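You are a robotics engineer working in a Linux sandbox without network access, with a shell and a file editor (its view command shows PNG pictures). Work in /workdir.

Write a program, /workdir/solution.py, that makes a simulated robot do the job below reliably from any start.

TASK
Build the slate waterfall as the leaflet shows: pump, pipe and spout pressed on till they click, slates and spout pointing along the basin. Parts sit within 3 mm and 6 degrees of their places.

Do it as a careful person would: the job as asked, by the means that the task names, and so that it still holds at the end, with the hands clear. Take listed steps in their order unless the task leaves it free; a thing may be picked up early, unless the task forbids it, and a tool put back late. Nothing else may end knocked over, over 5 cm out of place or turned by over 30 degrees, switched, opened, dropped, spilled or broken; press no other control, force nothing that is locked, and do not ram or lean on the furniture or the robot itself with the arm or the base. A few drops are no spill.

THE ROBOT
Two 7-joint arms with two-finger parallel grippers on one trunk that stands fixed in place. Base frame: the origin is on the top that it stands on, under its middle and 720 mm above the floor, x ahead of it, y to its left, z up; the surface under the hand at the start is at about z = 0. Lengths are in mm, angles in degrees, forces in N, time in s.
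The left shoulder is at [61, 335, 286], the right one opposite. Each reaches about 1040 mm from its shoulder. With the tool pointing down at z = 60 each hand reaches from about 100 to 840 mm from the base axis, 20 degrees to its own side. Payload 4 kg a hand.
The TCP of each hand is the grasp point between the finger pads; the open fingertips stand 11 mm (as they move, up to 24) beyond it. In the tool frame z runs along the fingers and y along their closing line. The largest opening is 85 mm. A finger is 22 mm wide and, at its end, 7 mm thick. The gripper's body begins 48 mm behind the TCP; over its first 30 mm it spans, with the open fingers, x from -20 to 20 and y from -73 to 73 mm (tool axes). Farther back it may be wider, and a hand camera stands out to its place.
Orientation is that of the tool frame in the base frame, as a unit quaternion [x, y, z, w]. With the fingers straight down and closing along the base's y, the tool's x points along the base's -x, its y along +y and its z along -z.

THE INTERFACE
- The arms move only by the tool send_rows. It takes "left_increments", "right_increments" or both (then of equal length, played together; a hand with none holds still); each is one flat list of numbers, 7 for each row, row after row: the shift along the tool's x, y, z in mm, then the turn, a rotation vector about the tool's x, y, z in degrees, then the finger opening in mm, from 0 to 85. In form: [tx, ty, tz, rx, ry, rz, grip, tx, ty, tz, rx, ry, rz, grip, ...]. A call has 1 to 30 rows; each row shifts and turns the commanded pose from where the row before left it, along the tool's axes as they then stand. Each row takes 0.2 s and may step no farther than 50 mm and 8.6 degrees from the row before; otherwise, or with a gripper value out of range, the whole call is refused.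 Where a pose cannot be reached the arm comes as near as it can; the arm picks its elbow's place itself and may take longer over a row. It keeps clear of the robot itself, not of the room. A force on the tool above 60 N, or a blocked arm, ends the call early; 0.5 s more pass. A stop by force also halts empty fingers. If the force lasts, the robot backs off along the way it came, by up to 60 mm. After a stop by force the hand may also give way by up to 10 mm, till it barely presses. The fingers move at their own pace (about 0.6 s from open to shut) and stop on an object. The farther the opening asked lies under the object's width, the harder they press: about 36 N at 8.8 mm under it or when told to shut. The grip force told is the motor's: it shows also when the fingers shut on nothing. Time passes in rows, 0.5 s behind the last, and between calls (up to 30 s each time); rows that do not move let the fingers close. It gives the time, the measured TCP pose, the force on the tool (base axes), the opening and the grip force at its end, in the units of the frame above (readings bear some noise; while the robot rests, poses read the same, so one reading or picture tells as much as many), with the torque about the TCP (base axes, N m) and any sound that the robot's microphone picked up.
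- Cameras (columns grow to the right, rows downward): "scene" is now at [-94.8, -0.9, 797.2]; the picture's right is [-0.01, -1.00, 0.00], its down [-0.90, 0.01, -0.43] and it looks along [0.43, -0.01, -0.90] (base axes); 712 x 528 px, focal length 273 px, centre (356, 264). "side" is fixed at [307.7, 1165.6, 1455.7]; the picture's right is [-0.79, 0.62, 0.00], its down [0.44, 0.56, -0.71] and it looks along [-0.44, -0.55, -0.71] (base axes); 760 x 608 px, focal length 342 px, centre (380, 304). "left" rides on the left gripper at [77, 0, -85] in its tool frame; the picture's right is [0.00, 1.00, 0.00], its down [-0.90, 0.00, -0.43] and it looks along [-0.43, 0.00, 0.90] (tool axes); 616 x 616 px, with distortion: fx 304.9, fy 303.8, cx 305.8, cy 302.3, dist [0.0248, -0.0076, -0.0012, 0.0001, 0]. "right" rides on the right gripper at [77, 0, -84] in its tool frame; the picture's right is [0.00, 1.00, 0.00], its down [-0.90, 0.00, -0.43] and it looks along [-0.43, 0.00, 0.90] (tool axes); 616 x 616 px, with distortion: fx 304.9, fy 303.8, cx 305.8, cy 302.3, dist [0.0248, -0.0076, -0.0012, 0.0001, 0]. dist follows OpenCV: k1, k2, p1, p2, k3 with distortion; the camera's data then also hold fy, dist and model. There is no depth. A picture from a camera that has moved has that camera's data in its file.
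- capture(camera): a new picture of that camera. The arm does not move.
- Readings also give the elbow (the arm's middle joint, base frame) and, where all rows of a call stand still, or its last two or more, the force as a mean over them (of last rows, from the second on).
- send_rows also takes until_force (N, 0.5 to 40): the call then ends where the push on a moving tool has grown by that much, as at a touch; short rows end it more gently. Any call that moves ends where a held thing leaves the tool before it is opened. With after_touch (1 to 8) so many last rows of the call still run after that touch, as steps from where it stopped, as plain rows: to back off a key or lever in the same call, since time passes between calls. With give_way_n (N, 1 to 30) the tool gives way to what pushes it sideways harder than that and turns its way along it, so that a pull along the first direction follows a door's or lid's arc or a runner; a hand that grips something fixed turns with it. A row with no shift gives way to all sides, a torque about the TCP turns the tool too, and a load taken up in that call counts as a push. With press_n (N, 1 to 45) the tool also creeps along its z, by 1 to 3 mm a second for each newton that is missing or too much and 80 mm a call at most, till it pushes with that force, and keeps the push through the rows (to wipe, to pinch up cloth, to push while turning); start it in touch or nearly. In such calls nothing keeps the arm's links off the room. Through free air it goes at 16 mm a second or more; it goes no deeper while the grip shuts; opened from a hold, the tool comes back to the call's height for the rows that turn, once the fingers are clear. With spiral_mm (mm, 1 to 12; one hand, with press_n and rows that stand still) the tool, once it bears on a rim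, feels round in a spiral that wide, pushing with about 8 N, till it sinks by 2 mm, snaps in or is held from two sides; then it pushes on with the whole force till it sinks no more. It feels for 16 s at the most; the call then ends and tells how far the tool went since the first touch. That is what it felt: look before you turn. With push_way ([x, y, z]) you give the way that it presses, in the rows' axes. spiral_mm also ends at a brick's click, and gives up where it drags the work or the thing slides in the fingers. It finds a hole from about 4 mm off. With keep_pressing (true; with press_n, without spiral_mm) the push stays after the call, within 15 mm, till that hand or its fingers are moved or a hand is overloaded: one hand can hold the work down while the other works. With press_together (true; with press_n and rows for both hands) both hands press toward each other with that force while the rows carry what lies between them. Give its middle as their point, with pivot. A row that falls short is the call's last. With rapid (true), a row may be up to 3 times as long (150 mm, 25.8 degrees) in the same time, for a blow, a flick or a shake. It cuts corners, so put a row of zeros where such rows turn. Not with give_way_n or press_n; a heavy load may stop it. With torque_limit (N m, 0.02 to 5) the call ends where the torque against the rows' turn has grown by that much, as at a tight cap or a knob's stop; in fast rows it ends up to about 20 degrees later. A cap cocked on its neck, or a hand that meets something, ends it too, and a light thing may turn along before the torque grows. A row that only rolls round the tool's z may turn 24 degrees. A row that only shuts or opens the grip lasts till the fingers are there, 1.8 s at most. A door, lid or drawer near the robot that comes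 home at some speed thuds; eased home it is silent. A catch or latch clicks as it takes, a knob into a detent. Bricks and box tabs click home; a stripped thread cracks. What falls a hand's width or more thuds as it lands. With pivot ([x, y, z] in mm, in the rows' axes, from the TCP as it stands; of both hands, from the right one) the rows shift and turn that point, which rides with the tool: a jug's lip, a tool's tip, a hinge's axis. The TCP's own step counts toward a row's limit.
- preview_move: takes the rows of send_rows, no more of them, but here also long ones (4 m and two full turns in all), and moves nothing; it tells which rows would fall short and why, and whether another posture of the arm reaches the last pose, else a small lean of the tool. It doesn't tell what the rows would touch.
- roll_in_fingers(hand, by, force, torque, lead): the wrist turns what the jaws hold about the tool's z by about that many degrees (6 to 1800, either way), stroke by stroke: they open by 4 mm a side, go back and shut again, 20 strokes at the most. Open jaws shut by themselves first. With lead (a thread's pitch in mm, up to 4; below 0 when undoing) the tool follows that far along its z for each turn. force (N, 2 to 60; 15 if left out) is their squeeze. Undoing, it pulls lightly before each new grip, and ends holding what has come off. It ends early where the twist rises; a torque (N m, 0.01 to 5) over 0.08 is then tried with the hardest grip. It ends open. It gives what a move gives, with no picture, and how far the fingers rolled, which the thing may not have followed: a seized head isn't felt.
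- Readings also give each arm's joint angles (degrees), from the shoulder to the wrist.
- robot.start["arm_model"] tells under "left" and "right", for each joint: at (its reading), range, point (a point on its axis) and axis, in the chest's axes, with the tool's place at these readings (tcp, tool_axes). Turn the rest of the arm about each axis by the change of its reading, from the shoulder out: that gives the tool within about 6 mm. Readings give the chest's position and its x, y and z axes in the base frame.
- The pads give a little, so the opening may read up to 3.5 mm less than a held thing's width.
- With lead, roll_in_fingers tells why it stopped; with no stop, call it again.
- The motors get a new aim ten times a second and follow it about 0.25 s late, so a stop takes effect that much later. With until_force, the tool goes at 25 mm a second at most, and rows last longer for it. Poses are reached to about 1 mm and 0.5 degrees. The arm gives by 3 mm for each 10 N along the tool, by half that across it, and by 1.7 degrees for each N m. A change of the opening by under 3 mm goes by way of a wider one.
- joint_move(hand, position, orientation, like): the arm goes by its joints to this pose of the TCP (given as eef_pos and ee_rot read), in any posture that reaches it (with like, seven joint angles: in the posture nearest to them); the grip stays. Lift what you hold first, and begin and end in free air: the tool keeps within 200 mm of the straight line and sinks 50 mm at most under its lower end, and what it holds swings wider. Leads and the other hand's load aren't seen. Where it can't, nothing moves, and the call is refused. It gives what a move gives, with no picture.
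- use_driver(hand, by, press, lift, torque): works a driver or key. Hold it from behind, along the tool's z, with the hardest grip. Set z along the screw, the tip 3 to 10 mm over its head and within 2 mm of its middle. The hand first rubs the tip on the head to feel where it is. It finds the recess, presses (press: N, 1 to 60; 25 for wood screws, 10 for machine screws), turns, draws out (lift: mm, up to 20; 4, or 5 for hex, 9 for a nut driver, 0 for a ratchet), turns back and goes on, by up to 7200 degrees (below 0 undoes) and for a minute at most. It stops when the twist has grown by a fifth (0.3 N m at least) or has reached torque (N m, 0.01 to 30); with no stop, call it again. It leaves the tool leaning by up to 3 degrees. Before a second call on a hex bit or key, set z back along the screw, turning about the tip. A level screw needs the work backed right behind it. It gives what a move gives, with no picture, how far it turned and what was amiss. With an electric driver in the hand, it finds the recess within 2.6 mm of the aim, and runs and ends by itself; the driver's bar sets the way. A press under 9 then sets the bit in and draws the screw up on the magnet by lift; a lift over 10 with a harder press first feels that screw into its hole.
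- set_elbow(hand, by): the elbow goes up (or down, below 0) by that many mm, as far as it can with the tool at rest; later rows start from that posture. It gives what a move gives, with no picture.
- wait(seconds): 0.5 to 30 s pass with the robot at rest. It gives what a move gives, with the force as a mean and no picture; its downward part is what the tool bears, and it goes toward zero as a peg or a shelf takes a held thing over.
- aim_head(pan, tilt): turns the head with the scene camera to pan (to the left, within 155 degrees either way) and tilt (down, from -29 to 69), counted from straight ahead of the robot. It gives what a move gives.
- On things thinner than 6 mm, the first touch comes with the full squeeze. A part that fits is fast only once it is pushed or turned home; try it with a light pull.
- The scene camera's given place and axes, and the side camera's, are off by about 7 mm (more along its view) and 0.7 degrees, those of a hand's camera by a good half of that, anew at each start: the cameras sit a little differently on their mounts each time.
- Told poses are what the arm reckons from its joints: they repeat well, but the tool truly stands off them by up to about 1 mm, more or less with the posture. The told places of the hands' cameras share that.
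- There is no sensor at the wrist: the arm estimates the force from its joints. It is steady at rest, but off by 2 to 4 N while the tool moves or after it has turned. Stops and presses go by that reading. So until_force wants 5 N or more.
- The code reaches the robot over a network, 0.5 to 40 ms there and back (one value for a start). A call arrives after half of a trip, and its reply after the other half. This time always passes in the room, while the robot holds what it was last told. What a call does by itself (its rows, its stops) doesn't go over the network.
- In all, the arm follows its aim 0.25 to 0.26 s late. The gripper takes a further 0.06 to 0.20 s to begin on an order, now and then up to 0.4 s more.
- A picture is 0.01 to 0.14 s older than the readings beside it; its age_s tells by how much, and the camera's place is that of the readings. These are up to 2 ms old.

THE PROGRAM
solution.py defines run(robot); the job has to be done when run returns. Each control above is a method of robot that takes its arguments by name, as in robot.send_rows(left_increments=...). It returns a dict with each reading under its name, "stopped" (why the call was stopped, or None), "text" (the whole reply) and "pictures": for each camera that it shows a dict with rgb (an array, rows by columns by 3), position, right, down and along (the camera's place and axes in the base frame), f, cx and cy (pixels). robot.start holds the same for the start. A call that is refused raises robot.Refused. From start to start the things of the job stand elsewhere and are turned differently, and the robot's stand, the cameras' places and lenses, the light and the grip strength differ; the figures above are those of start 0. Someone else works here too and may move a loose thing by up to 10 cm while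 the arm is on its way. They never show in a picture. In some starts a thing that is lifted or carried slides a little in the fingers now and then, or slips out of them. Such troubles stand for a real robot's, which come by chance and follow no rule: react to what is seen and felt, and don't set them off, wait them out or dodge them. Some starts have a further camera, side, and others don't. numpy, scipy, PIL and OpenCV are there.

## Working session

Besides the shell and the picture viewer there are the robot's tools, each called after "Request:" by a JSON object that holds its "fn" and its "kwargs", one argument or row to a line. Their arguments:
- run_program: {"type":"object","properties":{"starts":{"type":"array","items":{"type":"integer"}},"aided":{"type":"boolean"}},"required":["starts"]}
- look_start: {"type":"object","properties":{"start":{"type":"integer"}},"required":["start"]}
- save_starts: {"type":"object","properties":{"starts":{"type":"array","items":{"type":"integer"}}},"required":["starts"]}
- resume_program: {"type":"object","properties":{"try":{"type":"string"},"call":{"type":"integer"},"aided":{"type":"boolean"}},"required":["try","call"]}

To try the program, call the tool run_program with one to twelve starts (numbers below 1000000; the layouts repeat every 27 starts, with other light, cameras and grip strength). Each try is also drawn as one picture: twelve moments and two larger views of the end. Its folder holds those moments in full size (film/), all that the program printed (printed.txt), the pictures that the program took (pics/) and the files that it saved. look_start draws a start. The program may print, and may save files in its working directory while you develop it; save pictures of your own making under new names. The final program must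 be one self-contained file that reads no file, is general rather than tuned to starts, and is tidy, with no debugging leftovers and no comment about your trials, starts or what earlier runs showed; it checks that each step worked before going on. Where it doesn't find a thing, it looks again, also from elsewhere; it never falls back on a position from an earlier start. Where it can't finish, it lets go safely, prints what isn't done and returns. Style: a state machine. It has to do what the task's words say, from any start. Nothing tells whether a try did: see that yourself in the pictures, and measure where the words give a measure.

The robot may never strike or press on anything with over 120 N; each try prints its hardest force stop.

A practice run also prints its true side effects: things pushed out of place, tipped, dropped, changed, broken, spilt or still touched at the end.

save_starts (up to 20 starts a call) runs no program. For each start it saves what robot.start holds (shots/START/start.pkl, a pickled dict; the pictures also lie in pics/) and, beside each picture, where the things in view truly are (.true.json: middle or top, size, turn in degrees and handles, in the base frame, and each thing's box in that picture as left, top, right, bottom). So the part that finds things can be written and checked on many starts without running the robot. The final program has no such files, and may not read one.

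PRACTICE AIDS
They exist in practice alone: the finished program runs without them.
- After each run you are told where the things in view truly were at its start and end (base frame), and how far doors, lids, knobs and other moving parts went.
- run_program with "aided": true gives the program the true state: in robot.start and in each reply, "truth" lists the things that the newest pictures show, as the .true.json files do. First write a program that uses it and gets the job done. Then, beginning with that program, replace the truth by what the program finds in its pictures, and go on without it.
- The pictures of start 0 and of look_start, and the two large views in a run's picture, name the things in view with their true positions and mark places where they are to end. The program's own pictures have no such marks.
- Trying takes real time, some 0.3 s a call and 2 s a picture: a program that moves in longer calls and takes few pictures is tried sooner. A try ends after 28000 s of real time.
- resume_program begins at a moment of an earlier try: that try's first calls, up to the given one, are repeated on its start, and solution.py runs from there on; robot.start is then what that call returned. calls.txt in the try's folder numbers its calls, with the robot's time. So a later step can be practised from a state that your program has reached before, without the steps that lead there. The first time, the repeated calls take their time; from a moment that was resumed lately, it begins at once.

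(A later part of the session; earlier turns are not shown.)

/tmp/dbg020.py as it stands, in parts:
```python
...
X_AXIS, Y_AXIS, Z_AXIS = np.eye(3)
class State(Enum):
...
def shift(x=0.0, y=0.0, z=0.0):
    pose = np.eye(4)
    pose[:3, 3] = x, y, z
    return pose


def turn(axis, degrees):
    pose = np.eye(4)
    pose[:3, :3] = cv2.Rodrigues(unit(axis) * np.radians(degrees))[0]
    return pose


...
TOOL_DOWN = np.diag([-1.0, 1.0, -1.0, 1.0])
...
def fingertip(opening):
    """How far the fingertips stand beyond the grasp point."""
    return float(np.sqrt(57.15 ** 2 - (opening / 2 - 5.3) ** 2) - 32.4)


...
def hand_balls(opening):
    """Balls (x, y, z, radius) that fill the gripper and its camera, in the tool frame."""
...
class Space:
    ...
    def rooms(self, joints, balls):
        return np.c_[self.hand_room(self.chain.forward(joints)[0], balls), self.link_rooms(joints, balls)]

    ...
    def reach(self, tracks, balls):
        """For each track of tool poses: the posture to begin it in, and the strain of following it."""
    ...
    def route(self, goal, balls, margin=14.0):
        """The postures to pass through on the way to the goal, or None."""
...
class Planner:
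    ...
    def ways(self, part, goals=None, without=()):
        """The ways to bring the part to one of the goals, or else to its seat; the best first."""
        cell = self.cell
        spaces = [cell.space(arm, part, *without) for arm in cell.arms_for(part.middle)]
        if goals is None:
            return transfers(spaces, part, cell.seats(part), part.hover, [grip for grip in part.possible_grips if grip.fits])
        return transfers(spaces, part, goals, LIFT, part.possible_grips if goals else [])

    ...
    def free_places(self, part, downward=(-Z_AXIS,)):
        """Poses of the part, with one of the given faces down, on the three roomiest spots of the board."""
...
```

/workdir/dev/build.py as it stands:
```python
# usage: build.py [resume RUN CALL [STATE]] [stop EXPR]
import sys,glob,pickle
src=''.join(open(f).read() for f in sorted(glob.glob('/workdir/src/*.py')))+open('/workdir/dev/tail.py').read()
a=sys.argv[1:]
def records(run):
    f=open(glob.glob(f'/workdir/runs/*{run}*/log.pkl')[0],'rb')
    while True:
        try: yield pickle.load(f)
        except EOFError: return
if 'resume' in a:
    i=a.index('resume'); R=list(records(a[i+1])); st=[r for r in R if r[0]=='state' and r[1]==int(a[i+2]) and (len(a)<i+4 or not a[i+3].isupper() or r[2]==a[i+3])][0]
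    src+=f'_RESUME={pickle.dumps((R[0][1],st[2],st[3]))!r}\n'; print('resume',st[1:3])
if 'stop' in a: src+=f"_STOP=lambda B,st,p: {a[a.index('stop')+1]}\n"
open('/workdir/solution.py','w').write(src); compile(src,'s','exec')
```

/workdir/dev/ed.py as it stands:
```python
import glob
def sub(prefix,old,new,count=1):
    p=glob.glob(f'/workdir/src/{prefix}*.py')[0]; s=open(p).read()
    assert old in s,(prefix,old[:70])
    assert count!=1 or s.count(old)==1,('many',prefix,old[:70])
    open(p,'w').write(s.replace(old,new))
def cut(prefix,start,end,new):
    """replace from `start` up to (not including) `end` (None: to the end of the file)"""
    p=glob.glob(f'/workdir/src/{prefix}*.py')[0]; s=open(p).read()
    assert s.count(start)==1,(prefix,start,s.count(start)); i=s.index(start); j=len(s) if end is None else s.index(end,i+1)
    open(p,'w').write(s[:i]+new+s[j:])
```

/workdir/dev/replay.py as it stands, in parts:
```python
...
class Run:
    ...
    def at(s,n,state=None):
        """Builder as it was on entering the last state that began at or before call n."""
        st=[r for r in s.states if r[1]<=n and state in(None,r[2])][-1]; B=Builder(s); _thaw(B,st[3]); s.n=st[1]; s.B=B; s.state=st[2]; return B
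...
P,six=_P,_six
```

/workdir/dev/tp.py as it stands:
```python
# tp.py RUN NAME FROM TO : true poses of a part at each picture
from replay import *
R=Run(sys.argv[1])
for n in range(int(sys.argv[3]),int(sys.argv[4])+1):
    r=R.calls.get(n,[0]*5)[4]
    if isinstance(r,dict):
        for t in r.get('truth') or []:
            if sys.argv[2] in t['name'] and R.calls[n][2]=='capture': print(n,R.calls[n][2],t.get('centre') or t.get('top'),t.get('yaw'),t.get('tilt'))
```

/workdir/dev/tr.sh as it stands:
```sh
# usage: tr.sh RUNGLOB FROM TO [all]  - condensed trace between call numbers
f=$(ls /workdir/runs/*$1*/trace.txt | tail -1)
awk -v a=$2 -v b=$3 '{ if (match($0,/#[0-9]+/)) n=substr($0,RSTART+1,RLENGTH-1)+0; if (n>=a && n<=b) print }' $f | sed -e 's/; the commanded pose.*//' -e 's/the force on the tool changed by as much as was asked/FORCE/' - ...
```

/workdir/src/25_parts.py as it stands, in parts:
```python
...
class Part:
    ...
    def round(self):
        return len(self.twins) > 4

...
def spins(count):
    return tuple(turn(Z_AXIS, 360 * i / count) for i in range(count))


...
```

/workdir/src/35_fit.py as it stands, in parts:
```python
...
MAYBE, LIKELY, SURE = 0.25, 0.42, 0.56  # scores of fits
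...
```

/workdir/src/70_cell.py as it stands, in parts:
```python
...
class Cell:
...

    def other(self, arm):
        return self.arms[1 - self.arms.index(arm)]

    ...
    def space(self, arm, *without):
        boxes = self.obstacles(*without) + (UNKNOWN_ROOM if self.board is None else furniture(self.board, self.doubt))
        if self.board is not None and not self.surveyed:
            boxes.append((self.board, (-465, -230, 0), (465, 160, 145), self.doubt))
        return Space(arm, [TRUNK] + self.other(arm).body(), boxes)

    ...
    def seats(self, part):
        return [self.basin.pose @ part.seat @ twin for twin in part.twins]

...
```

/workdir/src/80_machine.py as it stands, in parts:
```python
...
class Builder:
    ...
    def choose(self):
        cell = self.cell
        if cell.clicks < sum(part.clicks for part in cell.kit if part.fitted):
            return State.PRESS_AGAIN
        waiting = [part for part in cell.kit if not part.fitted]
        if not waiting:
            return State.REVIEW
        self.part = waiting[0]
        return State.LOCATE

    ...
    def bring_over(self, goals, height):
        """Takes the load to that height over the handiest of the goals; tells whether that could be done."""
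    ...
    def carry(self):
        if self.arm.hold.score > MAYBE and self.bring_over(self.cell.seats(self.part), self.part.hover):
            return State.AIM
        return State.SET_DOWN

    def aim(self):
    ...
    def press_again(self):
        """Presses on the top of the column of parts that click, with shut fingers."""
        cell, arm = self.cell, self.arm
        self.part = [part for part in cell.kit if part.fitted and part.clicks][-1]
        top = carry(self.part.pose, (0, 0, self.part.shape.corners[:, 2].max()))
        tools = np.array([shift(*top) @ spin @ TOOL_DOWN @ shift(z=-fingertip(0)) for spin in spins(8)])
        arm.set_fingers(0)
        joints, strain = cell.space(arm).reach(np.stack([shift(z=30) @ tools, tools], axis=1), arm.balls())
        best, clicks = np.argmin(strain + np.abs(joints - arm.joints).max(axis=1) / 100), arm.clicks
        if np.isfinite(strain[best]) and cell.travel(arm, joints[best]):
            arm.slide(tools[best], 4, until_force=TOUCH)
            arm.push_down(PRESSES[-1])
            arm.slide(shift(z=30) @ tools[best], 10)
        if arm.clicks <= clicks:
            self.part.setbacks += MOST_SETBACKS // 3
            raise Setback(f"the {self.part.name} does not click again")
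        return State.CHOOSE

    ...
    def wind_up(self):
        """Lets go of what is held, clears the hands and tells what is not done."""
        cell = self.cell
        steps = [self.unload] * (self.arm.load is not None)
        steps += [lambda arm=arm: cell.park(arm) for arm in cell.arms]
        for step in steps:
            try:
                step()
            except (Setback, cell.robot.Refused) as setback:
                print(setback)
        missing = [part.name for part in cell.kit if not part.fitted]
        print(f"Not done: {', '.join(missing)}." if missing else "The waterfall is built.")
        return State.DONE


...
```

```bash
cd /workdir/dev; bash tr.sh 022_start84 9 20 all | cut -c1-200; grep -n "class Part" -A62 ../src/25_parts.py | sed -n 1,82p | cut -d- -f2-; grep -n "def obstacles" -A14 ../src/25_parts.py
```

```text
#9 s l  -> [364.2,167.9,207.8] F[-0.4,0.4,-1.2] w22.1  
#10 s l UF12 -> [364.7,167.0,192.5] F[-1.2,0.1,7.6] w22.1  ['heard: snap']
PRESS spout #10 t=916
RELEASE spout #10 t=916
#11 s l  -> [364.6,167.0,192.6] F[-0.6,-0.1,1.4] w31.4  
#12 s l  -> [362.9,174.6,232.6] F[0.8,-0.7,0.5] w31.4  
VERIFY spout #12 t=919
#13 joint l  -> [320.0,231.5,260.6] F[1.0,-1.6,0.2] w31.4  
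#14 pic 5 left
#15 joint l  -> [323.7,212.4,276.2] F[-0.5,-0.5,0.4] w31.4  
#16 pic 6 left
  basin True [346.7,109.7,9.5] yaw -90.1 tilt 0.0
  in place spout True [0.2,0.1,0.2,-0.0,-0.1,-0.1]
CHOOSE spout #16 t=924
PRESS_AGAIN spout #16 t=924
#17 s l  -> [323.6,212.7,276.1] F[-0.4,-0.5,0.2] w0.0  
!! PRESS_AGAIN: the spout does not click again
RECOVER spout #17 t=926
CHOOSE spout #17 t=926
PRESS_AGAIN spout #17 t=926
#18 s l  -> [323.6,212.8,276.1] F[-0.6,-0.5,0.2] w0.0  
!! PRESS_AGAIN: the spout does not click again
RECOVER spout #18 t=926
WIND_UP spout #18 t=926
#19 joint l  -> [258.6,537.6,290.0] F[0.3,-1.6,-0.1] w0.0  
#20 joint l  -> [-57.2,593.6,309.9] F[0.2,-0.2,0.3] w0.0  
!! Not done: first fern,second fern.
!! t=934 pics=6
12:class Part:
    name: str
    shape: Shape
    boxes: list                 # lowest and highest corners of the boxes that enclose it
    seat: np.ndarray = None     # its place in the basin's frame
    entry: float = 0.0          # the height over its seat at which it meets what guides it
    grips: list = field(default_factory=list)
    twins: tuple = (np.eye(4),)  # the turns about its upright axis that leave it looking the same
    sides: tuple = ()           # the directions, other than down, of the faces that it can rest on
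    clicks: bool = False
    reversible: bool = False    # whether it looks the same upside down
    rolls: bool = False         # whether it has a heading, but is round where the fingers hold it
    guide: "Part" = None        # the part that it goes on or in, if not the basin
    pose: np.ndarray = None     # where it was last seen
    fitted: bool = False
    setbacks: int = 0
    failed_grasps: list = field(default_factory=list)

    @property
    def round(self):
        return len(self.twins) > 4

    @property
    def middle(self):
        return carry(self.pose, self.shape.middle)

    @property
    def threads(self):
        """Whether it slides down the pipe."""
        return self.entry > 30

    @property
    def mouth(self):
        """Where it meets its guide, in the basin's frame."""
        return np.array([PIPE_X, PIPE_Y, PIPE_TOP]) if self.threads else carry(self.seat, (0, 0, self.entry))

    @property
    def hover(self):
        """The height over its seat at which it is clear of its guide and of the basin's rim."""
        return max(self.entry, RIM - self.seat[2, 3]) + 18

    @cached_property
    def possible_grips(self):
        """The grips that leave the part itself clear of the hand, the cheapest first."""
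        boxes = Boxes([(np.eye(4), *box) for box in self.boxes])
        return sorted((grip for grip in self.grips if boxes.clearance(*placed_balls([grip.tool], hand_balls(grip.width + 10))) > 0),
                      key=lambda grip: grip.cost)

    @cached_property
    def box_corners(self):
        return np.vstack([block(*np.ravel(box, "F")) for box in self.boxes])

    def lying_at(self, pose):
        """The same part as if it were elsewhere."""
        double = copy(self)
        double.pose, double.failed_grasps = pose, []
        return double

    def obstacles(self):
        return [(self.pose, low, high) for low, high in self.boxes]

    def balls(self):
        """Balls over the surface of its boxes."""
70:    def obstacles(self):
71-        return [(self.pose, low, high) for low, high in self.boxes]
72-
73-    def balls(self):
74-        """Balls over the surface of its boxes."""
75-        balls = []
76-        for low, high in self.boxes:
77-            spans = [np.linspace(a + 2, b - 2, int((b - a) / 18) + 2) for a, b in zip(low, high)]
78-            balls += grid(*spans, 2.5)
79-        return np.array(balls)
80-
81-    def nearest_twin(self, pose, wanted):
82-        """The pose that looks like the given one and is turned most nearly as the wanted one."""
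83-        if self.round:
84-            return pose @ turn(Z_AXIS, heading(pose[:3, :3].T @ wanted[:3, 0]))
```

```bash
cd /workdir/dev; cat > /tmp/q.py <<'E'
import sys; sys.path.insert(0,'/workdir/dev')
from replay import *
R=Run('022_start84'); R0=Run('020_start84'); R.start=R0.start
B=R.at(17,'PRESS_AGAIN'); cell=B.cell; arm=B.arm; p=B.part
top = carry(p.pose, (0, 0, p.shape.corners[:, 2].max())); print(top, arm.name, arm.opening, arm.joints)
tools = np.array([shift(*top) @ spin @ TOOL_DOWN @ shift(z=-fingertip(0)) for spin in spins(8)])
for a in cell.arms:
    joints, strain = cell.space(a).reach(np.stack([shift(z=30) @ tools, tools], axis=1), hand_balls(0)); print(strain, cell.space(a).rooms(joints,hand_balls(0))[:2])
E
python3 /tmp/q.py
```

```text
[ WARN:0@0.408] global loadsave.cpp:275 findDecoder imread_('/workdir/runs/022_start84/pics/000_left.png'): can't open/read file: check file path/integrity
Traceback (most recent call last):
  File "/tmp/q.py", line 3, in <module>
    R=Run('022_start84'); R0=Run('020_start84'); R.start=R0.start
  File "/workdir/dev/replay.py", line 16, in __init__
    for c,p in s.start['pictures'].items(): p['rgb']=cv2.imread(f'{s.dir}/pics/000_{c}.png')[...,::-1].copy()
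                                                     ~~~~~~~~~~~~~~~~~~~~~~~~~~~~~~~~~~~~~~~^^^^^^^^^^
TypeError: 'NoneType' object is not subscriptable
```

```bash
cd /workdir/dev; cp ../runs/020_start84/pics/000_*.png ../runs/022_start84/pics/; python3 /tmp/q.py; sed -n 1,200p tail.py | head -90
```

```text
[364.93 164.55 190.68] left 0.0 [ 36.2 -13.3  -1.2 128.1  17.1  48.7  42.9]
[inf inf inf inf inf inf inf inf] [[29.99 -2.33 40.  ]
 [29.98 -2.36 40.  ]]
[inf inf inf inf inf inf inf inf] [[29.99 -8.91 40.  ]
 [29.98 -8.93 40.  ]]

# ---- debugging harness (development builds only)
import time as _time, pickle as _pickle, traceback as _tb, builtins as _bi
def _freeze(B):
    c=B.cell; parts=[c.basin]+c.kit
    def enc(v):
        if isinstance(v,Part): return ('@part',parts.index(v))
        if isinstance(v,Arm): return ('@arm',c.arms.index(v))
        if isinstance(v,(Fit,Mount,Transfer,Grip)): return ('@obj',type(v).__name__,{k:enc(x) for k,x in vars(v).items()})
        if isinstance(v,State): return ('@state',v.name)
        if isinstance(v,list): return [enc(x) for x in v]
        return v
    def d(o,skip): return {k:enc(v) for k,v in vars(o).items() if k not in skip and not callable(v)}
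    return _pickle.dumps(dict(B=d(B,('cell','planner')),cell=d(c,('robot','readings','arms','basin','kit')),arms=[d(a,('robot','readings','chain')) for a in c.arms],
        parts=[d(p,('shape','boxes','seat','entry','grips','twins','sides','clicks','reversible','rolls','guide','name','possible_grips')) for p in parts],
        readings={k:v for k,v in c.readings.items() if k not in('pictures','truth')}))
def _thaw(B,blob):
    s=_pickle.loads(blob); c=B.cell; parts=[c.basin]+c.kit
    def dec(v):
        if isinstance(v,tuple) and v and isinstance(v[0],str) and v[0][0]=='@':
            if v[0]=='@part': return parts[v[1]]
            if v[0]=='@arm': return c.arms[v[1]]
            if v[0]=='@state': return State[v[1]]
            o=object.__new__(globals()[v[1]]); vars(o).update({k:dec(x) for k,x in v[2].items()}); return o
        if isinstance(v,list): return [dec(x) for x in v]
        return v
    for o,d in [(B,s['B']),(c,s['cell']),*zip(c.arms,s['arms']),*zip(parts,s['parts'])]: vars(o).update({k:dec(v) for k,v in d.items()})
    c.readings.update(s['readings'])
def _P(T): return 'None' if T is None else f"{np.round(T[:3,3],1).tolist()} yaw {heading(T[:3,0]):.1f} tilt {tilt(T):.1f}"
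def _six(T): return str(np.round(np.r_[T[:3,3],turn_vector(T)],1).tolist())
class _Proxy:
    def __init__(s,robot):
        s._r=robot; s.start=robot.start; s.Refused=robot.Refused; s.n=0; s.pics=0; s.log=open('log.pkl','wb'); s.trace=open('trace.txt','w'); s.t=0
        s.put(('start',s.strip(robot.start)))
    def strip(s,r): return dict(r,pictures={c:{k:v for k,v in p.items() if k!='rgb'} for c,p in (r.get('pictures') or {}).items()})
    def put(s,x): _pickle.dump(x,s.log); s.log.flush()
    def say(s,*a): _bi.print(*a,file=s.trace,flush=True)
    def __getattr__(s,name):
        def call(**k):
            s.n+=1
            try: r=getattr(s._r,name)(**k)
            except s.Refused as e:
                s.put(('call',s.n,name,k,str(e))); s.say(f'    #{s.n} {name} REFUSED {e}'); raise
            s.put(('call',s.n,name,k,s.strip(r))); s.t=r.get('time',s.t)
            h=k.get('hand') or ('left' if 'left_increments' in k else 'right')
            if name=='capture': s.pics+=1; s.say(f"    #{s.n} pic {s.pics} {k['camera']}")
            elif name!='aim_head':
                heard=[l for l in r['text'].splitlines() if l.startswith('heard')]
                s.say(f"    #{s.n} {name[:5]} {h[0]} {({x:y for x,y in k.items() if x in('until_force','press_n','spiral_mm','give_way_n')}) or ''} -> {r[h+'_eef_pos']} F{r[h+'_force']} w{r[h+'_width']} {r['stopped'] or ''} {heard or ''}")
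            return r
        return call
def _instrument(say):
    def after(owner,name,text):
        old=getattr(owner,name) if owner else globals()[name]
        def new(*a,**k):
            r=old(*a,**k); say('      '+text(r,*a,**k)); return r
        setattr(owner,name,new) if owner else globals().__setitem__(name,new)
    after(None,'fit_held',lambda r,shape,hold,*a,**k:f'held {r.score:.2f} moved {_six(r.pose@inverse(hold.pose))}')
    after(Cell,'sighting',lambda r,c,part,*a,**k:f'sighting {part.name} {r.score:.2f} {_P(r.pose)}')
    after(Cell,'track_basin',lambda r,c,*a,**k:f'basin {r} {_P(c.basin.pose)}')
    after(Builder,'seen_in_place',lambda r,b,part,*a,**k:f'in place {part.name} {r} {_six(inverse(b.cell.basin.pose@part.seat)@part.nearest_twin(part.pose,b.cell.basin.pose@part.seat))}')
    after(Builder,'height_left',lambda r,*a,**k:f'left {r:.1f}')
    after(Builder,'aim',lambda r,b:f'goal-seat {_six(inverse(b.cell.basin.pose@b.part.seat)@b.part.nearest_twin(b.goal,b.cell.basin.pose@b.part.seat))}')
    after(Builder,'plan',lambda r,b:f'plan {b.part.name} {b.transfer.arm.name} aside {len(b.aside)} cost {b.transfer.cost:.1f} w {b.transfer.width} open {b.transfer.opening} tool {_P(b.transfer.tool)}' if b.transfer else 'no plan')
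def run(robot):
    p=_Proxy(robot); t0=_time.time()
    globals()['print']=lambda *a,**k:(_bi.print(f'#{p.n}',*a,**k),p.say('!!',*a))
    _instrument(p.say)
    first=None
    if _RESUME:
        start,first,blob=_pickle.loads(_RESUME)
        for pic in start['pictures'].values(): pic['rgb']=np.zeros((616,616,3),np.uint8)
        p.start=start
    B=Builder(p)
    if _RESUME: _thaw(B,blob); B.cell.readings.update({k:v for k,v in robot.start.items() if k!='arm_model'})
    class Stop(Exception): pass
    for st in State:
        if st is not State.DONE:
            def wrapped(old=getattr(B,st.name.lower()),st=st):
                p.put(('state',p.n,st.name,_freeze(B))); p.say(f'{st.name} {B.part.name} #{p.n} t={p.t:.0f} cpu={_time.process_time():.0f} real={_time.time()-t0:.0f}')
                if _STOP(B,st,p): raise Stop()
                return old()
            setattr(B,st.name.lower(),wrapped)
    try: B.run(State[first]) if first else B.run()
    except Stop: print('stopped by harness')
    except Exception: print(_tb.format_exc()[-700:])
    print(f't={p.t:.0f} pics={p.pics} cpu={_time.process_time():.0f} real={_time.time()-t0:.0f}')
_RESUME=None
_STOP=lambda B,st,p: sum(q.setbacks for q in [B.cell.basin]+B.cell.kit)>=22
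```

```bash
cd /workdir/dev; python3 - <<'E'
from ed import *
sub('80','''        tools = np.array([shift(*top) @ spin @ TOOL_DOWN @ shift(z=-fingertip(0)) for spin in spins(8)])
''','''        tools = np.array([shift(*top) @ spin @ turn(Y_AXIS, lean) @ TOOL_DOWN @ shift(9 * np.sign(lean), 0, -fingertip(0))
                          for lean in (0, -15, 15, -30, 30, -45, 45) for spin in spins(8)])
''')
sub('80','''        best, clicks = np.argmin(strain + np.abs(joints - arm.joints).max(axis=1) / 100), arm.clicks
''','''        best, clicks = np.argmin(strain + 10 * tools[:, 2, 2] + np.abs(joints - arm.joints).max(axis=1) / 100), arm.clicks
''')
sub('80',"        if cell.clicks < sum(part.clicks for part in cell.kit if part.fitted):","        if cell.joint_open:")
sub('70','''    def other(self, arm):''','''    @property
    def joint_open(self):
        """Whether fewer joints were heard to close than the fitted parts have."""
        return self.clicks < sum(part.clicks for part in self.kit if part.fitted)

    def other(self, arm):''')
sub('80',"        missing = [part.name for part in cell.kit if not part.fitted]\n",'''        missing = [part.name for part in cell.kit if not part.fitted] + ["a joint that has not clicked"] * cell.joint_open\n''')
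E
cd ..; python3 dev/build.py resume 020_start84 444 CARRY stop "p.name=='first fern'"
```

```text
resume (444, 'CARRY')
```

Request:
{"fn": "resume_program", "kwargs": {
  "try": "020_start84",
  "call": 444,
  "aided": true
}}

```text
start 84: the program ran to its end; ended at 947 s after 28 calls; force stops 0; side effects: none; picture: runs/023_start84/film.png
truly, at the start (base frame, mm): filter block middle [209.0, 419.0, 27.0], turned -54.0 degrees; basin grate middle [402.0, 345.0, 22.0], turned -90.0 degrees; long slate middle [263.0, -205.0, 20.0], turned -90.0 degrees; medium slate middle [347.0, -188.0, 21.0], turned -90.0 degrees; short slate middle [430.0, -203.0, 21.0], turned 62.0 degrees; potted button fern middle [340.0, -287.0, 56.0], turned -102.0 degrees; potted button fern middle [429.0, -76.0, 56.0], turned -101.0 degrees; water pump middle [179.0, 308.0, 25.0], turned -16.0 degrees; riser pipe middle [272.0, 415.0, 75.0], turned -90.0 degrees; brass spout middle [385.0, -427.0, 14.0], turned 9.0 degrees; slate waterfall board middle [347.0, 25.0, 16.0], turned -90.0 degrees; waterfall basin middle [347.0, 110.0, 38.0], turned -90.0 degrees; slate waterfall leaflet middle [601.0, -117.0, 133.0], turned -91.0 degrees; wooden shirt tray middle [565.0, -25.0, 609.0], turned -90.0 degrees; folded yellow t-shirt middle [566.0, -25.0, 616.0], turned -91.0 degrees; yellow t-shirt middle [610.0, 279.0, 32.0], its own corners (two of the hem, then the upper outer ends) [[531.0, 275.0, 1.0], [603.0, 283.0, 1.0], [659.0, 181.0, 1.0], [555.0, 356.0, 1.0]], the middle of its top edge [694.0, 257.0, 5.0], 20% lying open
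truly, at the end (base frame, mm): basin grate middle [348.0, 109.0, 70.0], turned -90.0 degrees; long slate middle [365.0, 121.0, 91.0], turned -90.0 degrees; medium slate middle [365.0, 138.0, 112.0], turned -90.0 degrees; short slate middle [365.0, 153.0, 134.0], turned -90.0 degrees; potted button fern middle [340.0, -287.0, 56.0], turned -102.0 degrees; potted button fern middle [429.0, -76.0, 56.0], turned -101.0 degrees; riser pipe middle [366.0, 165.0, 111.0], turned -157.0 degrees; brass spout middle [366.0, 151.0, 177.0], turned -90.0 degrees; plant guide card middle [-76.0, -781.0, 109.0], turned -158.0 degrees; crumpled paper towel middle [-58.0, -876.0, 129.0], turned -168.0 degrees; clip jar middle [-40.0, -868.0, 123.0], turned 88.0 degrees; paper napkin middle [-95.0, -808.0, 40.0], its own corners [[-15.0, -719.0, 40.0], [-185.0, -727.0, 40.0], [-176.0, -897.0, 40.0], [-6.0, -888.0, 40.0]], 100% lying open; kitchen scale middle [270.0, 670.0, 169.0], turned -90.0 degrees; plastic beaker middle [-221.0, -844.0, 81.0], turned 180.0 degrees; saucers drawer middle [205.0, 759.0, 15.0], slid to 0.0 (shut 0.0, open 270.0); plastic beaker middle [221.0, -834.0, 81.0], turned 180.0 degrees
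truly, parts that move: dial turns from 0 (shut) to 355 (open) degrees: 0 at the start, 0 to 0 on the way, 0 at the end; saucers drawer slides from 0 (shut) to 270 (open) mm: 0 at the start, 0 to 0 on the way, 0 at the end
#21 PRESS_AGAIN: the spout does not click again
#26 PRESS_AGAIN: the spout does not click again
#28 Not done: first fern, second fern, a joint that has not clicked.
#28 t=947 pics=6 cpu=5 real=88
```

```bash
cd /workdir/dev; bash tr.sh $(ls ../runs | tail -1) 16 40 all | cut -c1-200
```

```text
#16 pic 6 left
  basin True [346.8,109.7,9.6] yaw -90.1 tilt 0.0
  in place spout True [0.1,0.2,0.1,-0.0,-0.1,-0.1]
CHOOSE spout #16 t=924
PRESS_AGAIN spout #16 t=924
#17 s l  -> [324.0,213.0,276.3] F[-1.0,0.0,-0.4] w0.0  
#18 joint l  -> [367.2,163.3,245.9] F[-0.3,-0.4,-0.2] w0.0  
#19 s l UF12 -> [367.1,163.6,217.2] F[-0.2,-0.3,1.9] w0.0  
#20 s l {'press_n': 38.0} -> [370.4,162.5,217.0] F[-5.1,2.1,34.1] w0.0  
#21 s l  -> [363.0,164.1,229.3] F[-0.2,1.2,-1.4] w0.0  
!! PRESS_AGAIN: the spout does not click again
RECOVER spout #21 t=932
CHOOSE spout #21 t=932
PRESS_AGAIN spout #21 t=932
#22 s l  -> [363.1,164.1,229.1] F[-0.2,1.3,-1.3] w0.0  
#23 joint l  -> [366.5,163.0,247.1] F[0.6,0.0,-0.9] w0.0  
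#24 s l UF12 -> [366.3,163.1,217.3] F[0.0,-0.7,2.5] w0.0  
#25 s l {'press_n': 38.0} -> [370.3,162.1,217.0] F[-4.4,2.4,35.7] w0.0  
#26 s l  -> [363.0,163.6,229.5] F[-2.2,0.2,-0.2] w0.0  
!! PRESS_AGAIN: the spout does not click again
RECOVER spout #26 t=938
WIND_UP spout #26 t=938
#27 joint l  -> [299.4,543.1,266.4] F[0.1,0.2,1.3] w0.0  
#28 joint l  -> [-56.8,593.6,310.0] F[0.9,0.1,-0.5] w0.0  
!! Not done: first fern,second fern,a joint that has not clicked.
!! t=947 pics=6
```

```bash
cd /workdir/dev; python3 - <<'E'
from ed import *
sub('80','''        if self.arm.hold.score > MAYBE and self.bring_over(self.cell.seats(self.part), self.part.hover):
            return State.AIM
        return State.SET_DOWN
''','''        ready = self.arm.hold.score > MAYBE and not self.cell.joint_open
        return State.AIM if ready and self.bring_over(self.cell.seats(self.part), self.part.hover) else State.SET_DOWN
''')
E
cd ..; python3 dev/build.py resume 020_start84 444 CARRY stop "p.name=='first fern'"
```

```text
resume (444, 'CARRY')
```

Request:
{"fn": "resume_program", "kwargs": {
  "try": "020_start84",
  "call": 444,
  "aided": true
}}

```text
start 84: the program ran to its end; ended at 941 s after 24 calls; force stops 0; side effects: none; picture: runs/024_start84/film.png
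truly, at the start (base frame, mm): filter block middle [209.0, 419.0, 27.0], turned -54.0 degrees; basin grate middle [402.0, 345.0, 22.0], turned -90.0 degrees; long slate middle [263.0, -205.0, 20.0], turned -90.0 degrees; medium slate middle [347.0, -188.0, 21.0], turned -90.0 degrees; short slate middle [430.0, -203.0, 21.0], turned 62.0 degrees; potted button fern middle [340.0, -287.0, 56.0], turned -102.0 degrees; potted button fern middle [429.0, -76.0, 56.0], turned -101.0 degrees; water pump middle [179.0, 308.0, 25.0], turned -16.0 degrees; riser pipe middle [272.0, 415.0, 75.0], turned -90.0 degrees; brass spout middle [385.0, -427.0, 14.0], turned 9.0 degrees; slate waterfall board middle [347.0, 25.0, 16.0], turned -90.0 degrees; waterfall basin middle [347.0, 110.0, 38.0], turned -90.0 degrees; slate waterfall leaflet middle [601.0, -117.0, 133.0], turned -91.0 degrees; wooden shirt tray middle [565.0, -25.0, 609.0], turned -90.0 degrees; folded yellow t-shirt middle [566.0, -25.0, 616.0], turned -91.0 degrees; yellow t-shirt middle [610.0, 279.0, 32.0], its own corners (two of the hem, then the upper outer ends) [[531.0, 275.0, 1.0], [603.0, 283.0, 1.0], [659.0, 181.0, 1.0], [555.0, 356.0, 1.0]], the middle of its top edge [694.0, 257.0, 5.0], 20% lying open
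truly, at the end (base frame, mm): basin grate middle [346.0, 111.0, 70.0], turned -90.0 degrees; long slate middle [364.0, 122.0, 91.0], turned -90.0 degrees; medium slate middle [364.0, 139.0, 112.0], turned -90.0 degrees; short slate middle [363.0, 154.0, 134.0], turned -90.0 degrees; potted button fern middle [340.0, -287.0, 56.0], turned -102.0 degrees; potted button fern middle [429.0, -76.0, 56.0], turned -101.0 degrees; riser pipe middle [365.0, 165.0, 112.0], turned -158.0 degrees; brass spout middle [306.0, -95.0, 24.0], turned -90.0 degrees; plant guide card middle [-76.0, -781.0, 109.0], turned -158.0 degrees; crumpled paper towel middle [-58.0, -876.0, 129.0], turned -168.0 degrees; clip jar middle [-40.0, -868.0, 123.0], turned 88.0 degrees; paper napkin middle [-95.0, -808.0, 40.0], its own corners [[-15.0, -719.0, 40.0], [-185.0, -727.0, 40.0], [-176.0, -897.0, 40.0], [-6.0, -888.0, 40.0]], 100% lying open; kitchen scale middle [270.0, 670.0, 169.0], turned -90.0 degrees; plastic beaker middle [-221.0, -844.0, 81.0], turned 180.0 degrees; saucers drawer middle [205.0, 759.0, 15.0], slid to 0.0 (shut 0.0, open 270.0); plastic beaker middle [221.0, -834.0, 81.0], turned 180.0 degrees
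truly, parts that move: dial turns from 0 (shut) to 355 (open) degrees: 0 at the start, 0 to 0 on the way, 0 at the end; saucers drawer slides from 0 (shut) to 270 (open) mm: 0 at the start, 0 to 0 on the way, 0 at the end
#11 PRESS_AGAIN: the pipe does not click again
#16 PRESS_AGAIN: the pipe does not click again
#21 PRESS_AGAIN: the pipe does not click again
#24 Not done: spout, first fern, second fern, a joint that has not clicked.
#24 t=941 pics=1 cpu=2 real=87
```

```bash
cd /workdir/dev; bash tr.sh $(ls ../runs | tail -1) 0 60 all | cut -c1-200 | grep -v "pic\|held\|joint"
```

```text
CARRY spout #0 t=0
SET_DOWN spout #0 t=0
#3 s l  -> [305.8,-79.0,54.5] F[1.2,-1.2,0.3] w22.1  
#4 s l UF12 -> [305.8,-79.2,39.3] F[-0.8,2.2,4.6] w22.1  
#5 s l  -> [305.7,-79.1,39.2] F[-0.5,1.0,0.2] w31.4  
#6 s l  -> [304.0,-72.0,78.7] F[-1.3,0.4,-1.3] w31.4  
CHOOSE spout #6 t=913
PRESS_AGAIN spout #6 t=913
#7 s l  -> [304.3,-72.1,78.9] F[-1.5,0.9,-1.5] w0.0  
#9 s l UF12 -> [367.7,163.3,201.7] F[-0.9,-0.8,1.2] w0.0  
#10 s l {'press_n': 38.0} -> [370.7,161.8,199.1] F[-3.4,1.8,30.9] w0.0  
#11 s l  -> [363.4,164.6,217.3] F[0.4,-1.0,-0.8] w0.0  
!! PRESS_AGAIN: the pipe does not click again
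RECOVER pipe #11 t=921
CHOOSE pipe #11 t=921
PRESS_AGAIN pipe #11 t=921
#12 s l  -> [363.7,164.5,216.8] F[0.4,-1.1,-0.4] w0.0  
#14 s l UF12 -> [367.6,162.8,202.0] F[-0.7,-0.1,1.2] w0.0  
#15 s l {'press_n': 38.0} -> [371.6,161.9,199.8] F[-4.4,0.4,31.8] w0.0  
#16 s l  -> [363.4,164.2,216.0] F[-0.2,-0.3,1.1] w0.0  
!! PRESS_AGAIN: the pipe does not click again
RECOVER pipe #16 t=927
CHOOSE pipe #16 t=927
PRESS_AGAIN pipe #16 t=927
#17 s l  -> [363.6,164.1,216.0] F[-0.1,-0.4,1.1] w0.0  
#19 s l UF12 -> [367.2,163.5,201.7] F[0.1,0.2,-0.1] w0.0  
#20 s l {'press_n': 38.0} -> [370.6,162.3,199.2] F[-3.2,3.7,29.7] w0.0  
#21 s l  -> [364.9,164.2,217.6] F[0.0,0.0,-0.7] w0.0  
!! PRESS_AGAIN: the pipe does not click again
RECOVER pipe #21 t=933
WIND_UP pipe #21 t=933
```

```bash
cd /workdir/dev; python3 - <<'E'
from ed import *
sub('80','''        ready = self.arm.hold.score > MAYBE and not self.cell.joint_open
        return State.AIM if ready and self.bring_over(self.cell.seats(self.part), self.part.hover) else State.SET_DOWN
''','''        if self.arm.hold.score > MAYBE and self.bring_over(self.cell.seats(self.part), self.part.hover):
            return State.AIM
        return State.SET_DOWN
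''')
E
bash tr.sh 020_start120 478 608 all | cut -c1-170 | grep  "sighting\|plan\|!!\|^SHOVE\|^DRAG\|^SET\|^PICK\|in place"; python3 tp.py 020_start120 fern 300 540 | awk '{k=$3 $4 $5 $7} !(k in s){s[k];print}'; cat ../src/75_planner.py
```

```text
  sighting first fern 0.73 [404.9,-266.5,-30.0] yaw 115.5 tilt 0.0
  plan first fern right aside 0 cost 3.3 w 39 open 57.0 tool [-3.3,0.0,51.7] yaw 180.0 tilt 170.0
PICK first fern #478 t=1004
  in place first fern True [-0.9,0.4,0.3,-0.1,-0.3,0.0]
  sighting second fern 0.72 [294.9,-444.9,-29.6] yaw -113.6 tilt 0.0
!! PLAN: the second fern can't be taken where it lies
  sighting second fern 0.76 [295.1,-445.0,-29.1] yaw -114.0 tilt 0.0
!! PLAN: the second fern can't be taken where it lies
  sighting second fern 0.73 [294.9,-444.9,-29.4] yaw 157.8 tilt 0.0
!! PLAN: the second fern can't be taken where it lies
  sighting second fern 0.75 [294.9,-444.9,-29.1] yaw -113.5 tilt 0.0
!! PLAN: the second fern can't be taken where it lies
  sighting second fern 0.74 [295.1,-445.2,-29.3] yaw -116.5 tilt 0.0
  plan second fern right aside 1 cost 2.3 w 39 open 57.0 tool [8.0,0.0,46.8] yaw 180.0 tilt 150.0
PICK second fern #546 t=1209
SET_DOWN second fern #559 t=1246
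  sighting second fern 0.73 [484.6,-345.7,-29.7] yaw 73.1 tilt 0.0
  plan second fern right aside 0 cost 3.1 w 39 open 57.0 tool [-3.3,0.0,51.7] yaw 180.0 tilt 170.0
PICK second fern #575 t=1275
  in place second fern True [-0.1,0.7,0.2,-0.2,-0.0,0.0]
  in place grate True [-0.2,0.8,-0.1,-0.1,0.0,0.0]
  in place long slate True [0.4,0.2,0.0,-0.1,0.1,0.3]
  in place medium slate True [-0.3,0.2,0.2,-0.2,0.1,0.5]
  in place short slate True [-0.4,0.0,-0.0,-0.0,-0.2,-0.2]
  in place spout True [-0.0,0.0,-0.1,-0.0,0.0,0.7]
  in place first fern True [-0.9,0.4,0.4,-0.2,-0.3,0.0]
  in place second fern True [-0.1,0.7,0.3,-0.2,-0.0,0.0]
!! The waterfall is built.
!! t=1342 pics=182
301 capture [184.0, -337.0, 6.0] 18.0 0
301 capture [295.0, -445.0, 16.0] 167.0 0
312 capture [625.0, -317.0, -289.0] 180.0 0
467 capture [184.0, -336.0, 52.0] 18.0 0
470 capture [405.0, -267.0, 61.0] 2.0 0
476 capture [405.0, -266.0, 16.0] 2.0 0
486 capture [405.0, -266.0, 61.0] 2.0 0
489 capture [768.0, -308.0, 90.0] 110.0 0
491 capture [798.0, -307.0, 90.0] 111.0 0
493 capture [739.0, -307.0, 90.0] 111.0 0
495 capture [768.0, -308.0, 89.0] 111.0 0
498 capture [769.0, -308.0, 43.0] 111.0 0
# ---------------------------------------------------------------- planning the next move

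@dataclass(order=True)
class Plan:
    cost: float                                 # of the hardest move that it leads to, with some more for each detour
    part: Part = field(compare=False)
    transfer: Transfer = field(compare=False)
    places: list = field(compare=False)         # where the part is to go, unless to its seat
    state: State = field(compare=False, default=State.PICK)


EASY = 6.5                      # the cost under which no other plans are weighed
HOPELESS = 20.0                 # the cost of a move after which no way onward is known


def detour(part):
    """What it costs to move the part without standing it up; the more so, the more often it was moved in vain."""
    return 3 + 2 * part.setbacks


class Planner:
    """Finds the next move toward fitting a part: straight to its seat, or by one of several detours."""

    def __init__(self, cell):
        self.cell = cell

    def best_plan(self, part):
        plans = []
        for plan in itertools.chain(self.straight(part), self.regrips(part), self.clearings(part), self.drags(part),
                                    self.shoves(part)):
            plans.append(plan)
            if plan.cost < EASY:
                break
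        return min(plans, default=None)

    def ways(self, part, goals=None, without=()):
        """The ways to bring the part to one of the goals, or else to its seat; the best first."""
        cell = self.cell
        spaces = [cell.space(arm, part, *without) for arm in cell.arms_for(part.middle)]
        if goals is None:
            return transfers(spaces, part, cell.seats(part), part.hover, [grip for grip in part.possible_grips if grip.fits])
        return transfers(spaces, part, goals, LIFT, part.possible_grips if goals else [])

    def open_way(self, ways):
        """The first of the ways to whose beginning there is a route."""
        return next((way for way in itertools.islice(ways, 5)
                     if self.cell.space(way.arm).route(way.joints, hand_balls(way.opening))), None)

    def clutter(self, *without):
        """All that stands on the bench or around it."""
        cell = self.cell
        return Boxes(cell.obstacles(*without) + [(cell.board, *box) for box in SURROUNDINGS + SUPPORTS[2:]]
                     + [TRUNK] + [box for arm in cell.arms for box in arm.column(40)])

    def free_places(self, part, downward=(-Z_AXIS,)):
        """Poses of the part, with one of the given faces down, on the three roomiest spots of the board."""
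        board, clutter, places = self.cell.board, self.clutter(part), []
        spots = np.array(grid(range(-320, 321, 20), range(-100, 81, 20), (0,), 0))[:, :3]
        spots = spots[spots[:, 1] > BOARD[0][1] + 0.8 * part.shape.radius]
        merit = clutter.clearance(carry(board, spots)[:, None], 0, part.shape.radius + 70) - length(spots * [0.06, 0.2, 0])
        rotations = np.reshape([spin @ swing(face, -Z_AXIS) for face in downward for spin in spins(12)], (-1, 4, 4))[:, :3, :3]
        heights = (rotations[:, 2] @ (part.shape.middle - part.shape.corners).T).max(axis=1)
        for _ in range(3):
            spot = spots[np.argmax(merit)]
            merit[length(spots - spot) < 110] = -np.inf
            poses = board @ placed(rotations, part.shape.middle, spot + Z_AXIS * heights[:, None])
            places += list(poses[clutter.clearance(*placed_balls(poses, part.balls())) > 6])
        return places

    def straight(self, part):
        if way := self.open_way(self.ways(part)):
            yield Plan(way.cost, part, way, [])

    def regrips(self, part):
        """Plans to put the part down where it can be taken better: upright, or else on a side."""
        upright = self.free_places(part)
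        for places, next_goals, detours in ((upright, None, 1), (self.free_places(part, part.sides), upright, detour(part))):
            if way := self.open_way(self.ways(part, places)):
                _, (costs,) = place_options(self.cell.space(way.arm, part), part, places, LIFT, [way])
                for index in np.argsort(costs)[:min(np.isfinite(costs).sum(), 10)]:
                    for onward in itertools.islice(self.ways(part.lying_at(places[index]), next_goals, [part]), 1):
                        cost = max(way.cost + costs[index] - costs.min(), onward.cost)
                        yield Plan(cost + detours, part, way, [places[index]])
                yield Plan(way.cost + detours + 15, part, way, places)
            if tilt(part.pose) < 45:
                break

    def clearings(self, part):
        """Plans to take a neighbour out of the way."""
        for other in self.cell.things(part):
            if not other.fitted and length(other.middle - part.middle) < 100 + other.shape.radius:
                onward = next(self.ways(part, self.free_places(part), [other]), None)
                places = [pose for pose in self.free_places(other) if length(pose[:3, 3] - part.middle) > 150]
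                if way := self.open_way(self.ways(other, places)):
                    yield Plan(max(way.cost, onward.cost if onward else HOPELESS) + 2, other, way, places)

    def drags(self, part):
        """Plans to pinch the part from above, whichever way its faces point, and draw it to where it has more room."""
        pinches = []
        for angle in range(0, 360, 20):
            across = turn(Z_AXIS, angle)[:3, 1]
            spread = (carry(part.pose, part.box_corners) - part.middle) @ across
            if np.ptp(spread) < 75:
                point = part.middle + across * (spread.min() + spread.max()) / 2
                pinches += grips(point, 4 * np.ceil(np.ptp(spread) / 4), (6, 0), (angle,), most_lean=40)
        return self.shifts(State.DRAG, part, pinches, self.roomier_steps(part))

    def shoves(self, part):
        """Plans to push the part with shut fingers to where it has more room."""
        floor = self.cell.floor_under(part.middle)
        for step in [step for step in self.roomier_steps(part) if self.cell.floor_under(part.middle + step) == floor][:12]:
            behind = ((part.middle - carry(part.pose, part.shape.corners)) @ unit(step)).max() + PUSHING_GAP
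            x, y, _ = part.middle - behind * unit(step)
            pushes = grips((x, y, floor + 8), 0, (0,), heading(step) + np.arange(0, 360, 45), cost=1, most_lean=30)
            yield from self.shifts(State.SHOVE, part, pushes, [step])

    def shifts(self, state, part, holds, steps):
        """Plans to move the part in a straight line by one of the steps, with one of the grips (given in the base frame)."""
        holds = [replace(grip, tool=inverse(part.pose) @ grip.tool) for grip in holds]
        goals = [self.cell.on_floor(part, shift(*step) @ part.pose) for step in steps]
        if way := self.open_way(self.ways(replace(part, grips=holds, twins=(np.eye(4),)), goals, [part])):
            space, tool = self.cell.space(way.arm, part), shift(z=HOP * (state is State.DRAG)) @ part.pose @ way.tool
            sweeps = np.array([[shift(*share * step) @ tool for share in np.linspace(0, 1, 12)] for step in steps])
            costs = place_options(space, part, goals, LIFT, [way])[1][0] + tightness(space.track_room(sweeps, hand_balls(way.width)))
            for index in np.flatnonzero(np.isfinite(costs))[:6]:
                onward = next(self.ways(part.lying_at(goals[index]), self.free_places(part), [part]), None)
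                yield Plan(max(way.cost, onward.cost if onward else HOPELESS) + detour(part), part, way, [goals[index]], state)

    def roomier_steps(self, part):
        """Level steps along which nothing is in the part's way and that end on even ground; the most promising first."""
        cell, clutter, balls = self.cell, self.clutter(part), part.balls()
        steps = carry(turn(Z_AXIS, heading(part.pose[:3, 0])), np.vstack([ring(far, 0, sides=16) for far in range(30, 181, 30)]))
        ends = part.middle + steps
        merit = clutter.clearance(ends[:, None], 0, 75) - length(steps) / 12 - length(ends - cell.board[:3, 3]) / 10
        floors = cell.floor_under(ends[:, None] + ring(0.6 * part.shape.radius, 0, sides=8))
        good = (np.ptp(floors, axis=1) < 1) & (floors[:, 0] < cell.board[2, 3] + 1)
        needed = min(clutter.clearance(*placed_balls([part.pose], balls))[0], 0) - 2
        for share in np.linspace(0.1, 1, 10):
            good &= clutter.clearance(*placed_balls([shift(*share * step) @ part.pose for step in steps], balls)) > needed
        return steps[good][np.argsort(-merit[good])]
```

```bash
cd /workdir/dev; cat ../src/60_plan.py; cat > /tmp/q.py <<'E'
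import sys; sys.path.insert(0,'/workdir/dev')
from replay import *
R=Run('020_start120')
for n in (514,546):
    B=R.at(n,'PLAN'); cell=B.cell; p=B.part; pl=B.planner; print(P(p.pose),P(cell.board),cell.arms[1].joints)
    for goals in (None,pl.free_places(p)):
        ws=list(itertools.islice(pl.ways(p,goals),8)); print(n,len(ws))
        for w in ws:
            sp=cell.space(w.arm); t=time.time(); r=sp.route(w.joints,hand_balls(w.opening)); print('  ',round(w.cost,1),w.joints.round(),sp.rooms([w.joints],hand_balls(w.opening)),r and len(r),round(time.time()-t,1))
E
python3 /tmp/q.py
```

```text
# ---------------------------------------------------------------- choosing a grip

@dataclass(order=True)
class Transfer:
    """One way to take a part from where it lies, such that it can be brought to a goal."""
    cost: float
    arm: Arm = field(compare=False)
    lies: np.ndarray = field(compare=False)     # the part's pose, of those that look the same
    tool: np.ndarray = field(compare=False)     # in the part's frame
    width: float = field(compare=False)
    opening: float = field(compare=False)
    joints: np.ndarray = field(compare=False)   # the posture to begin in


LIFT = 45.0                     # how far a part is raised straight up before it is carried
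HOP = 14.0                      # how far it is raised to be dragged
PUSHING_GAP = 21.0              # how far behind a part the fingers come down to push it
RELEASE = 9.0                   # how much wider than a part the fingers open to let it go


def tightness(room):
    """The cost of a clearance: nothing when ample, infinite when there is none."""
    return np.where(room > 0.7, 3 * np.clip(1 - room / 6, 0, 1) ** 2 + np.clip(0.5 - room / 24, 0, 1), np.inf)


def back_off(part, grip):
    """How far the tool has to draw back along its axis till the fingertips are clear of the part."""
    nearest = carry(inverse(grip.tool), part.box_corners)[:, 2].min()
    return float(np.clip(fingertip(grip.width) - nearest + 14, 40, 85))


def add_strain(space, tracks, costs):
    """For tracks (two axes of them) that cost that much: the postures to begin in, and the costs with the arm's strain."""
    joints, open_ = np.zeros((*costs.shape, 7)), np.isfinite(costs)
    if open_.any():
        joints[open_], strain = space.reach(tracks[open_], hand_balls(60))
        costs[open_] += strain + (joints[open_][:, 6] / 200) ** 2
    return joints, costs


def pick_options(space, part, choices):
    """For each grip: the best twin and opening to take the part with, the posture before it and the cost."""
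    tools = part.pose @ np.array(part.twins) @ np.array([grip.tool for grip in choices])[:, None]
    away = np.array([[shift(z=-back_off(part, grip) * share) for share in (1, 0.5, 0.2, 0)] for grip in choices])
    tracks = np.concatenate([tools[:, :, None] @ away[:, None], shift(z=LIFT) @ tools[:, :, None]], axis=2)
    widths = np.array([[grip.width] * len(part.twins) for grip in choices])
    costs, openings = np.full(widths.shape, np.inf), np.zeros(widths.shape)
    for width in np.unique(widths):
        open_ = (widths == width) & (tools[..., 2, 2] < -0.1)
        for spare, extra in ((6, 1.5), (10, 0.5), (18, 0)):
            opening, cost = min(width + spare, 85), np.full(widths.shape, np.inf)
            cost[open_] = tightness(space.track_room(tracks[open_], hand_balls(opening))) + extra
            openings[cost < costs], costs, open_ = opening, np.minimum(cost, costs), np.isfinite(cost)
    costs += 3 * (1 + tools[..., 2, 2]) ** 2 + [[grip.cost] for grip in choices]
    for tool in part.failed_grasps:
        costs += 3 * (np.abs(tools - tool)[..., :3, :3].max(axis=(2, 3)) < 0.25)
    joints, costs = add_strain(space, tracks, costs)
    best = np.arange(len(costs)), costs.argmin(axis=1)
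    return best[1], openings[best], joints[best], costs[best]


def place_options(space, part, goals, height, choices, grace=0.0):
    """For each grip and goal: the posture to lower the part in from that height, and the cost."""
    tracks, costs = [], []
    for grip in choices:
        tools = np.array(goals) @ grip.tool
        tracks.append(np.stack([shift(z=height * share) @ tools for share in (1, 0.66, 0.33, 0)]
                               + [tools @ shift(z=-back_off(part, grip))], axis=1))
        costs.append(tightness(space.track_room(tracks[-1], hand_balls(grip.width + RELEASE)) + grace))
    return add_strain(space, np.array(tracks), np.array(costs))


def transfers(spaces, part, goals, height, choices):
    """The ways, with any of the arms and grips, to bring the part to one of the goals; the best first."""
    found, count = [], 8
    while choices:
        batch, choices, count = choices[:count], choices[count:], 2 * count
        for space in spaces:
            picks = [pick for pick in zip(batch, *pick_options(space, part, batch)) if np.isfinite(pick[-1])]
            place_costs = place_options(space, part, goals, height, [pick[0] for pick in picks])[1].min(axis=1) if picks else ()
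            found += [Transfer(cost + more + 0.6 * space.arm.resting, space.arm, part.pose @ part.twins[twin], grip.tool,
                               grip.width, opening, joints)
                      for (grip, twin, opening, joints, cost), more in zip(picks, place_costs) if np.isfinite(more)]
        found.sort()
        while found and (not choices or found[0].cost < choices[0].cost + 1):
            yield found.pop(0)


[294.9, -444.9, -29.9] yaw -113.6 tilt 0.0 [624.5, -346.5, -29.9] yaw 180.0 tilt 0.0 [-49.8  11.6  -0.1 137.3 -36.7  39.  -54.9]
514 4
   4.8 [ 15.  33.  35. 121.  -7.  48.  45.] [[30.25 30.66 40.  ]] None 0.2
   4.9 [ 15.  22.  35. 134.  -6.  31.  75.] [[28.06 18.02 40.  ]] None 0.3
   5.2 [  15.   22.   35.  134.   -6.   31. -105.] [[28.06 18.01 40.  ]] None 0.3
   5.3 [  25.   29.   35.  129.    2.   37. -122.] [[28.99 40.   40.  ]] None 0.8
514 8
   1.0 [ 15.  33.  35. 121.  -7.  48.  45.] [[30.25 30.66 40.  ]] None 0.2
   1.1 [ 12.  31.   0. 129.  36.  44.  23.] [[28.96 40.   40.  ]] None 0.8
   1.7 [  25.   29.   35.  129.    2.   37. -122.] [[28.99 40.   40.  ]] None 0.6
   2.3 [ 15.  22.  35. 134.  -6.  31.  75.] [[28.06 18.02 40.  ]] None 0.3
   2.5 [  12.   31.    0.  129.   36.   44. -157.] [[28.96 40.   40.  ]] None 0.8
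   1.9 [ 19.  40.   0. 124.  37.  52.  15.] [[28.34 40.   40.  ]] None 0.4
   2.5 [ 15.  33.  35. 121.  -7.  48.  45.] [[30.25 30.66 40.  ]] None 0.2
   2.6 [ 12.  31.   0. 129.  36.  44.  23.] [[28.96 40.   40.  ]] None 0.7
[295.1, -445.2, -29.9] yaw -116.4 tilt 0.0 [624.5, -346.5, -29.9] yaw 180.0 tilt 0.0 [-46.9  11.6   2.6 137.3 -37.   39.2 -54.7]
546 4
   4.8 [ 14.  33.  35. 120.  -8.  49.  44.] [[30.25 26.03 40.  ]] None 0.2
   4.8 [ 15.  22.  35. 134.  -6.  32.  73.] [[28.06 16.71 40.  ]] None 0.3
   5.1 [  15.   22.   35.  134.   -6.   32. -107.] [[28.06 16.7  40.  ]] None 0.3
   5.3 [  24.   29.   35.  128.    1.   38. -123.] [[28.99 40.   40.  ]] None 0.6
546 8
   1.0 [ 14.  33.  35. 120.  -8.  49.  44.] [[30.25 26.03 40.  ]] None 0.2
   1.1 [ 11.  32.   0. 128.  34.  45.  23.] [[28.96 38.57 40.  ]] None 0.6
   1.6 [  24.   29.   35.  128.    1.   38. -123.] [[28.99 40.   40.  ]] None 0.6
   2.3 [  16.   29.    0.  136. -135.  -39.   21.] [[29.64 40.   40.  ]] 6 0.2
   1.9 [ 18.  40.   0. 122.  35.  53.  15.] [[28.34 40.   40.  ]] None 0.4
   2.5 [ 14.  33.  35. 120.  -8.  49.  44.] [[30.25 26.03 40.  ]] None 0.2
   2.6 [ 11.  32.   0. 128.  34.  45.  23.] [[28.96 38.57 40.  ]] None 0.6
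   2.7 [  25.   38.    0.  132. -134.  -46.   11.] [[28.65 40.   40.  ]] 8 0.5
```

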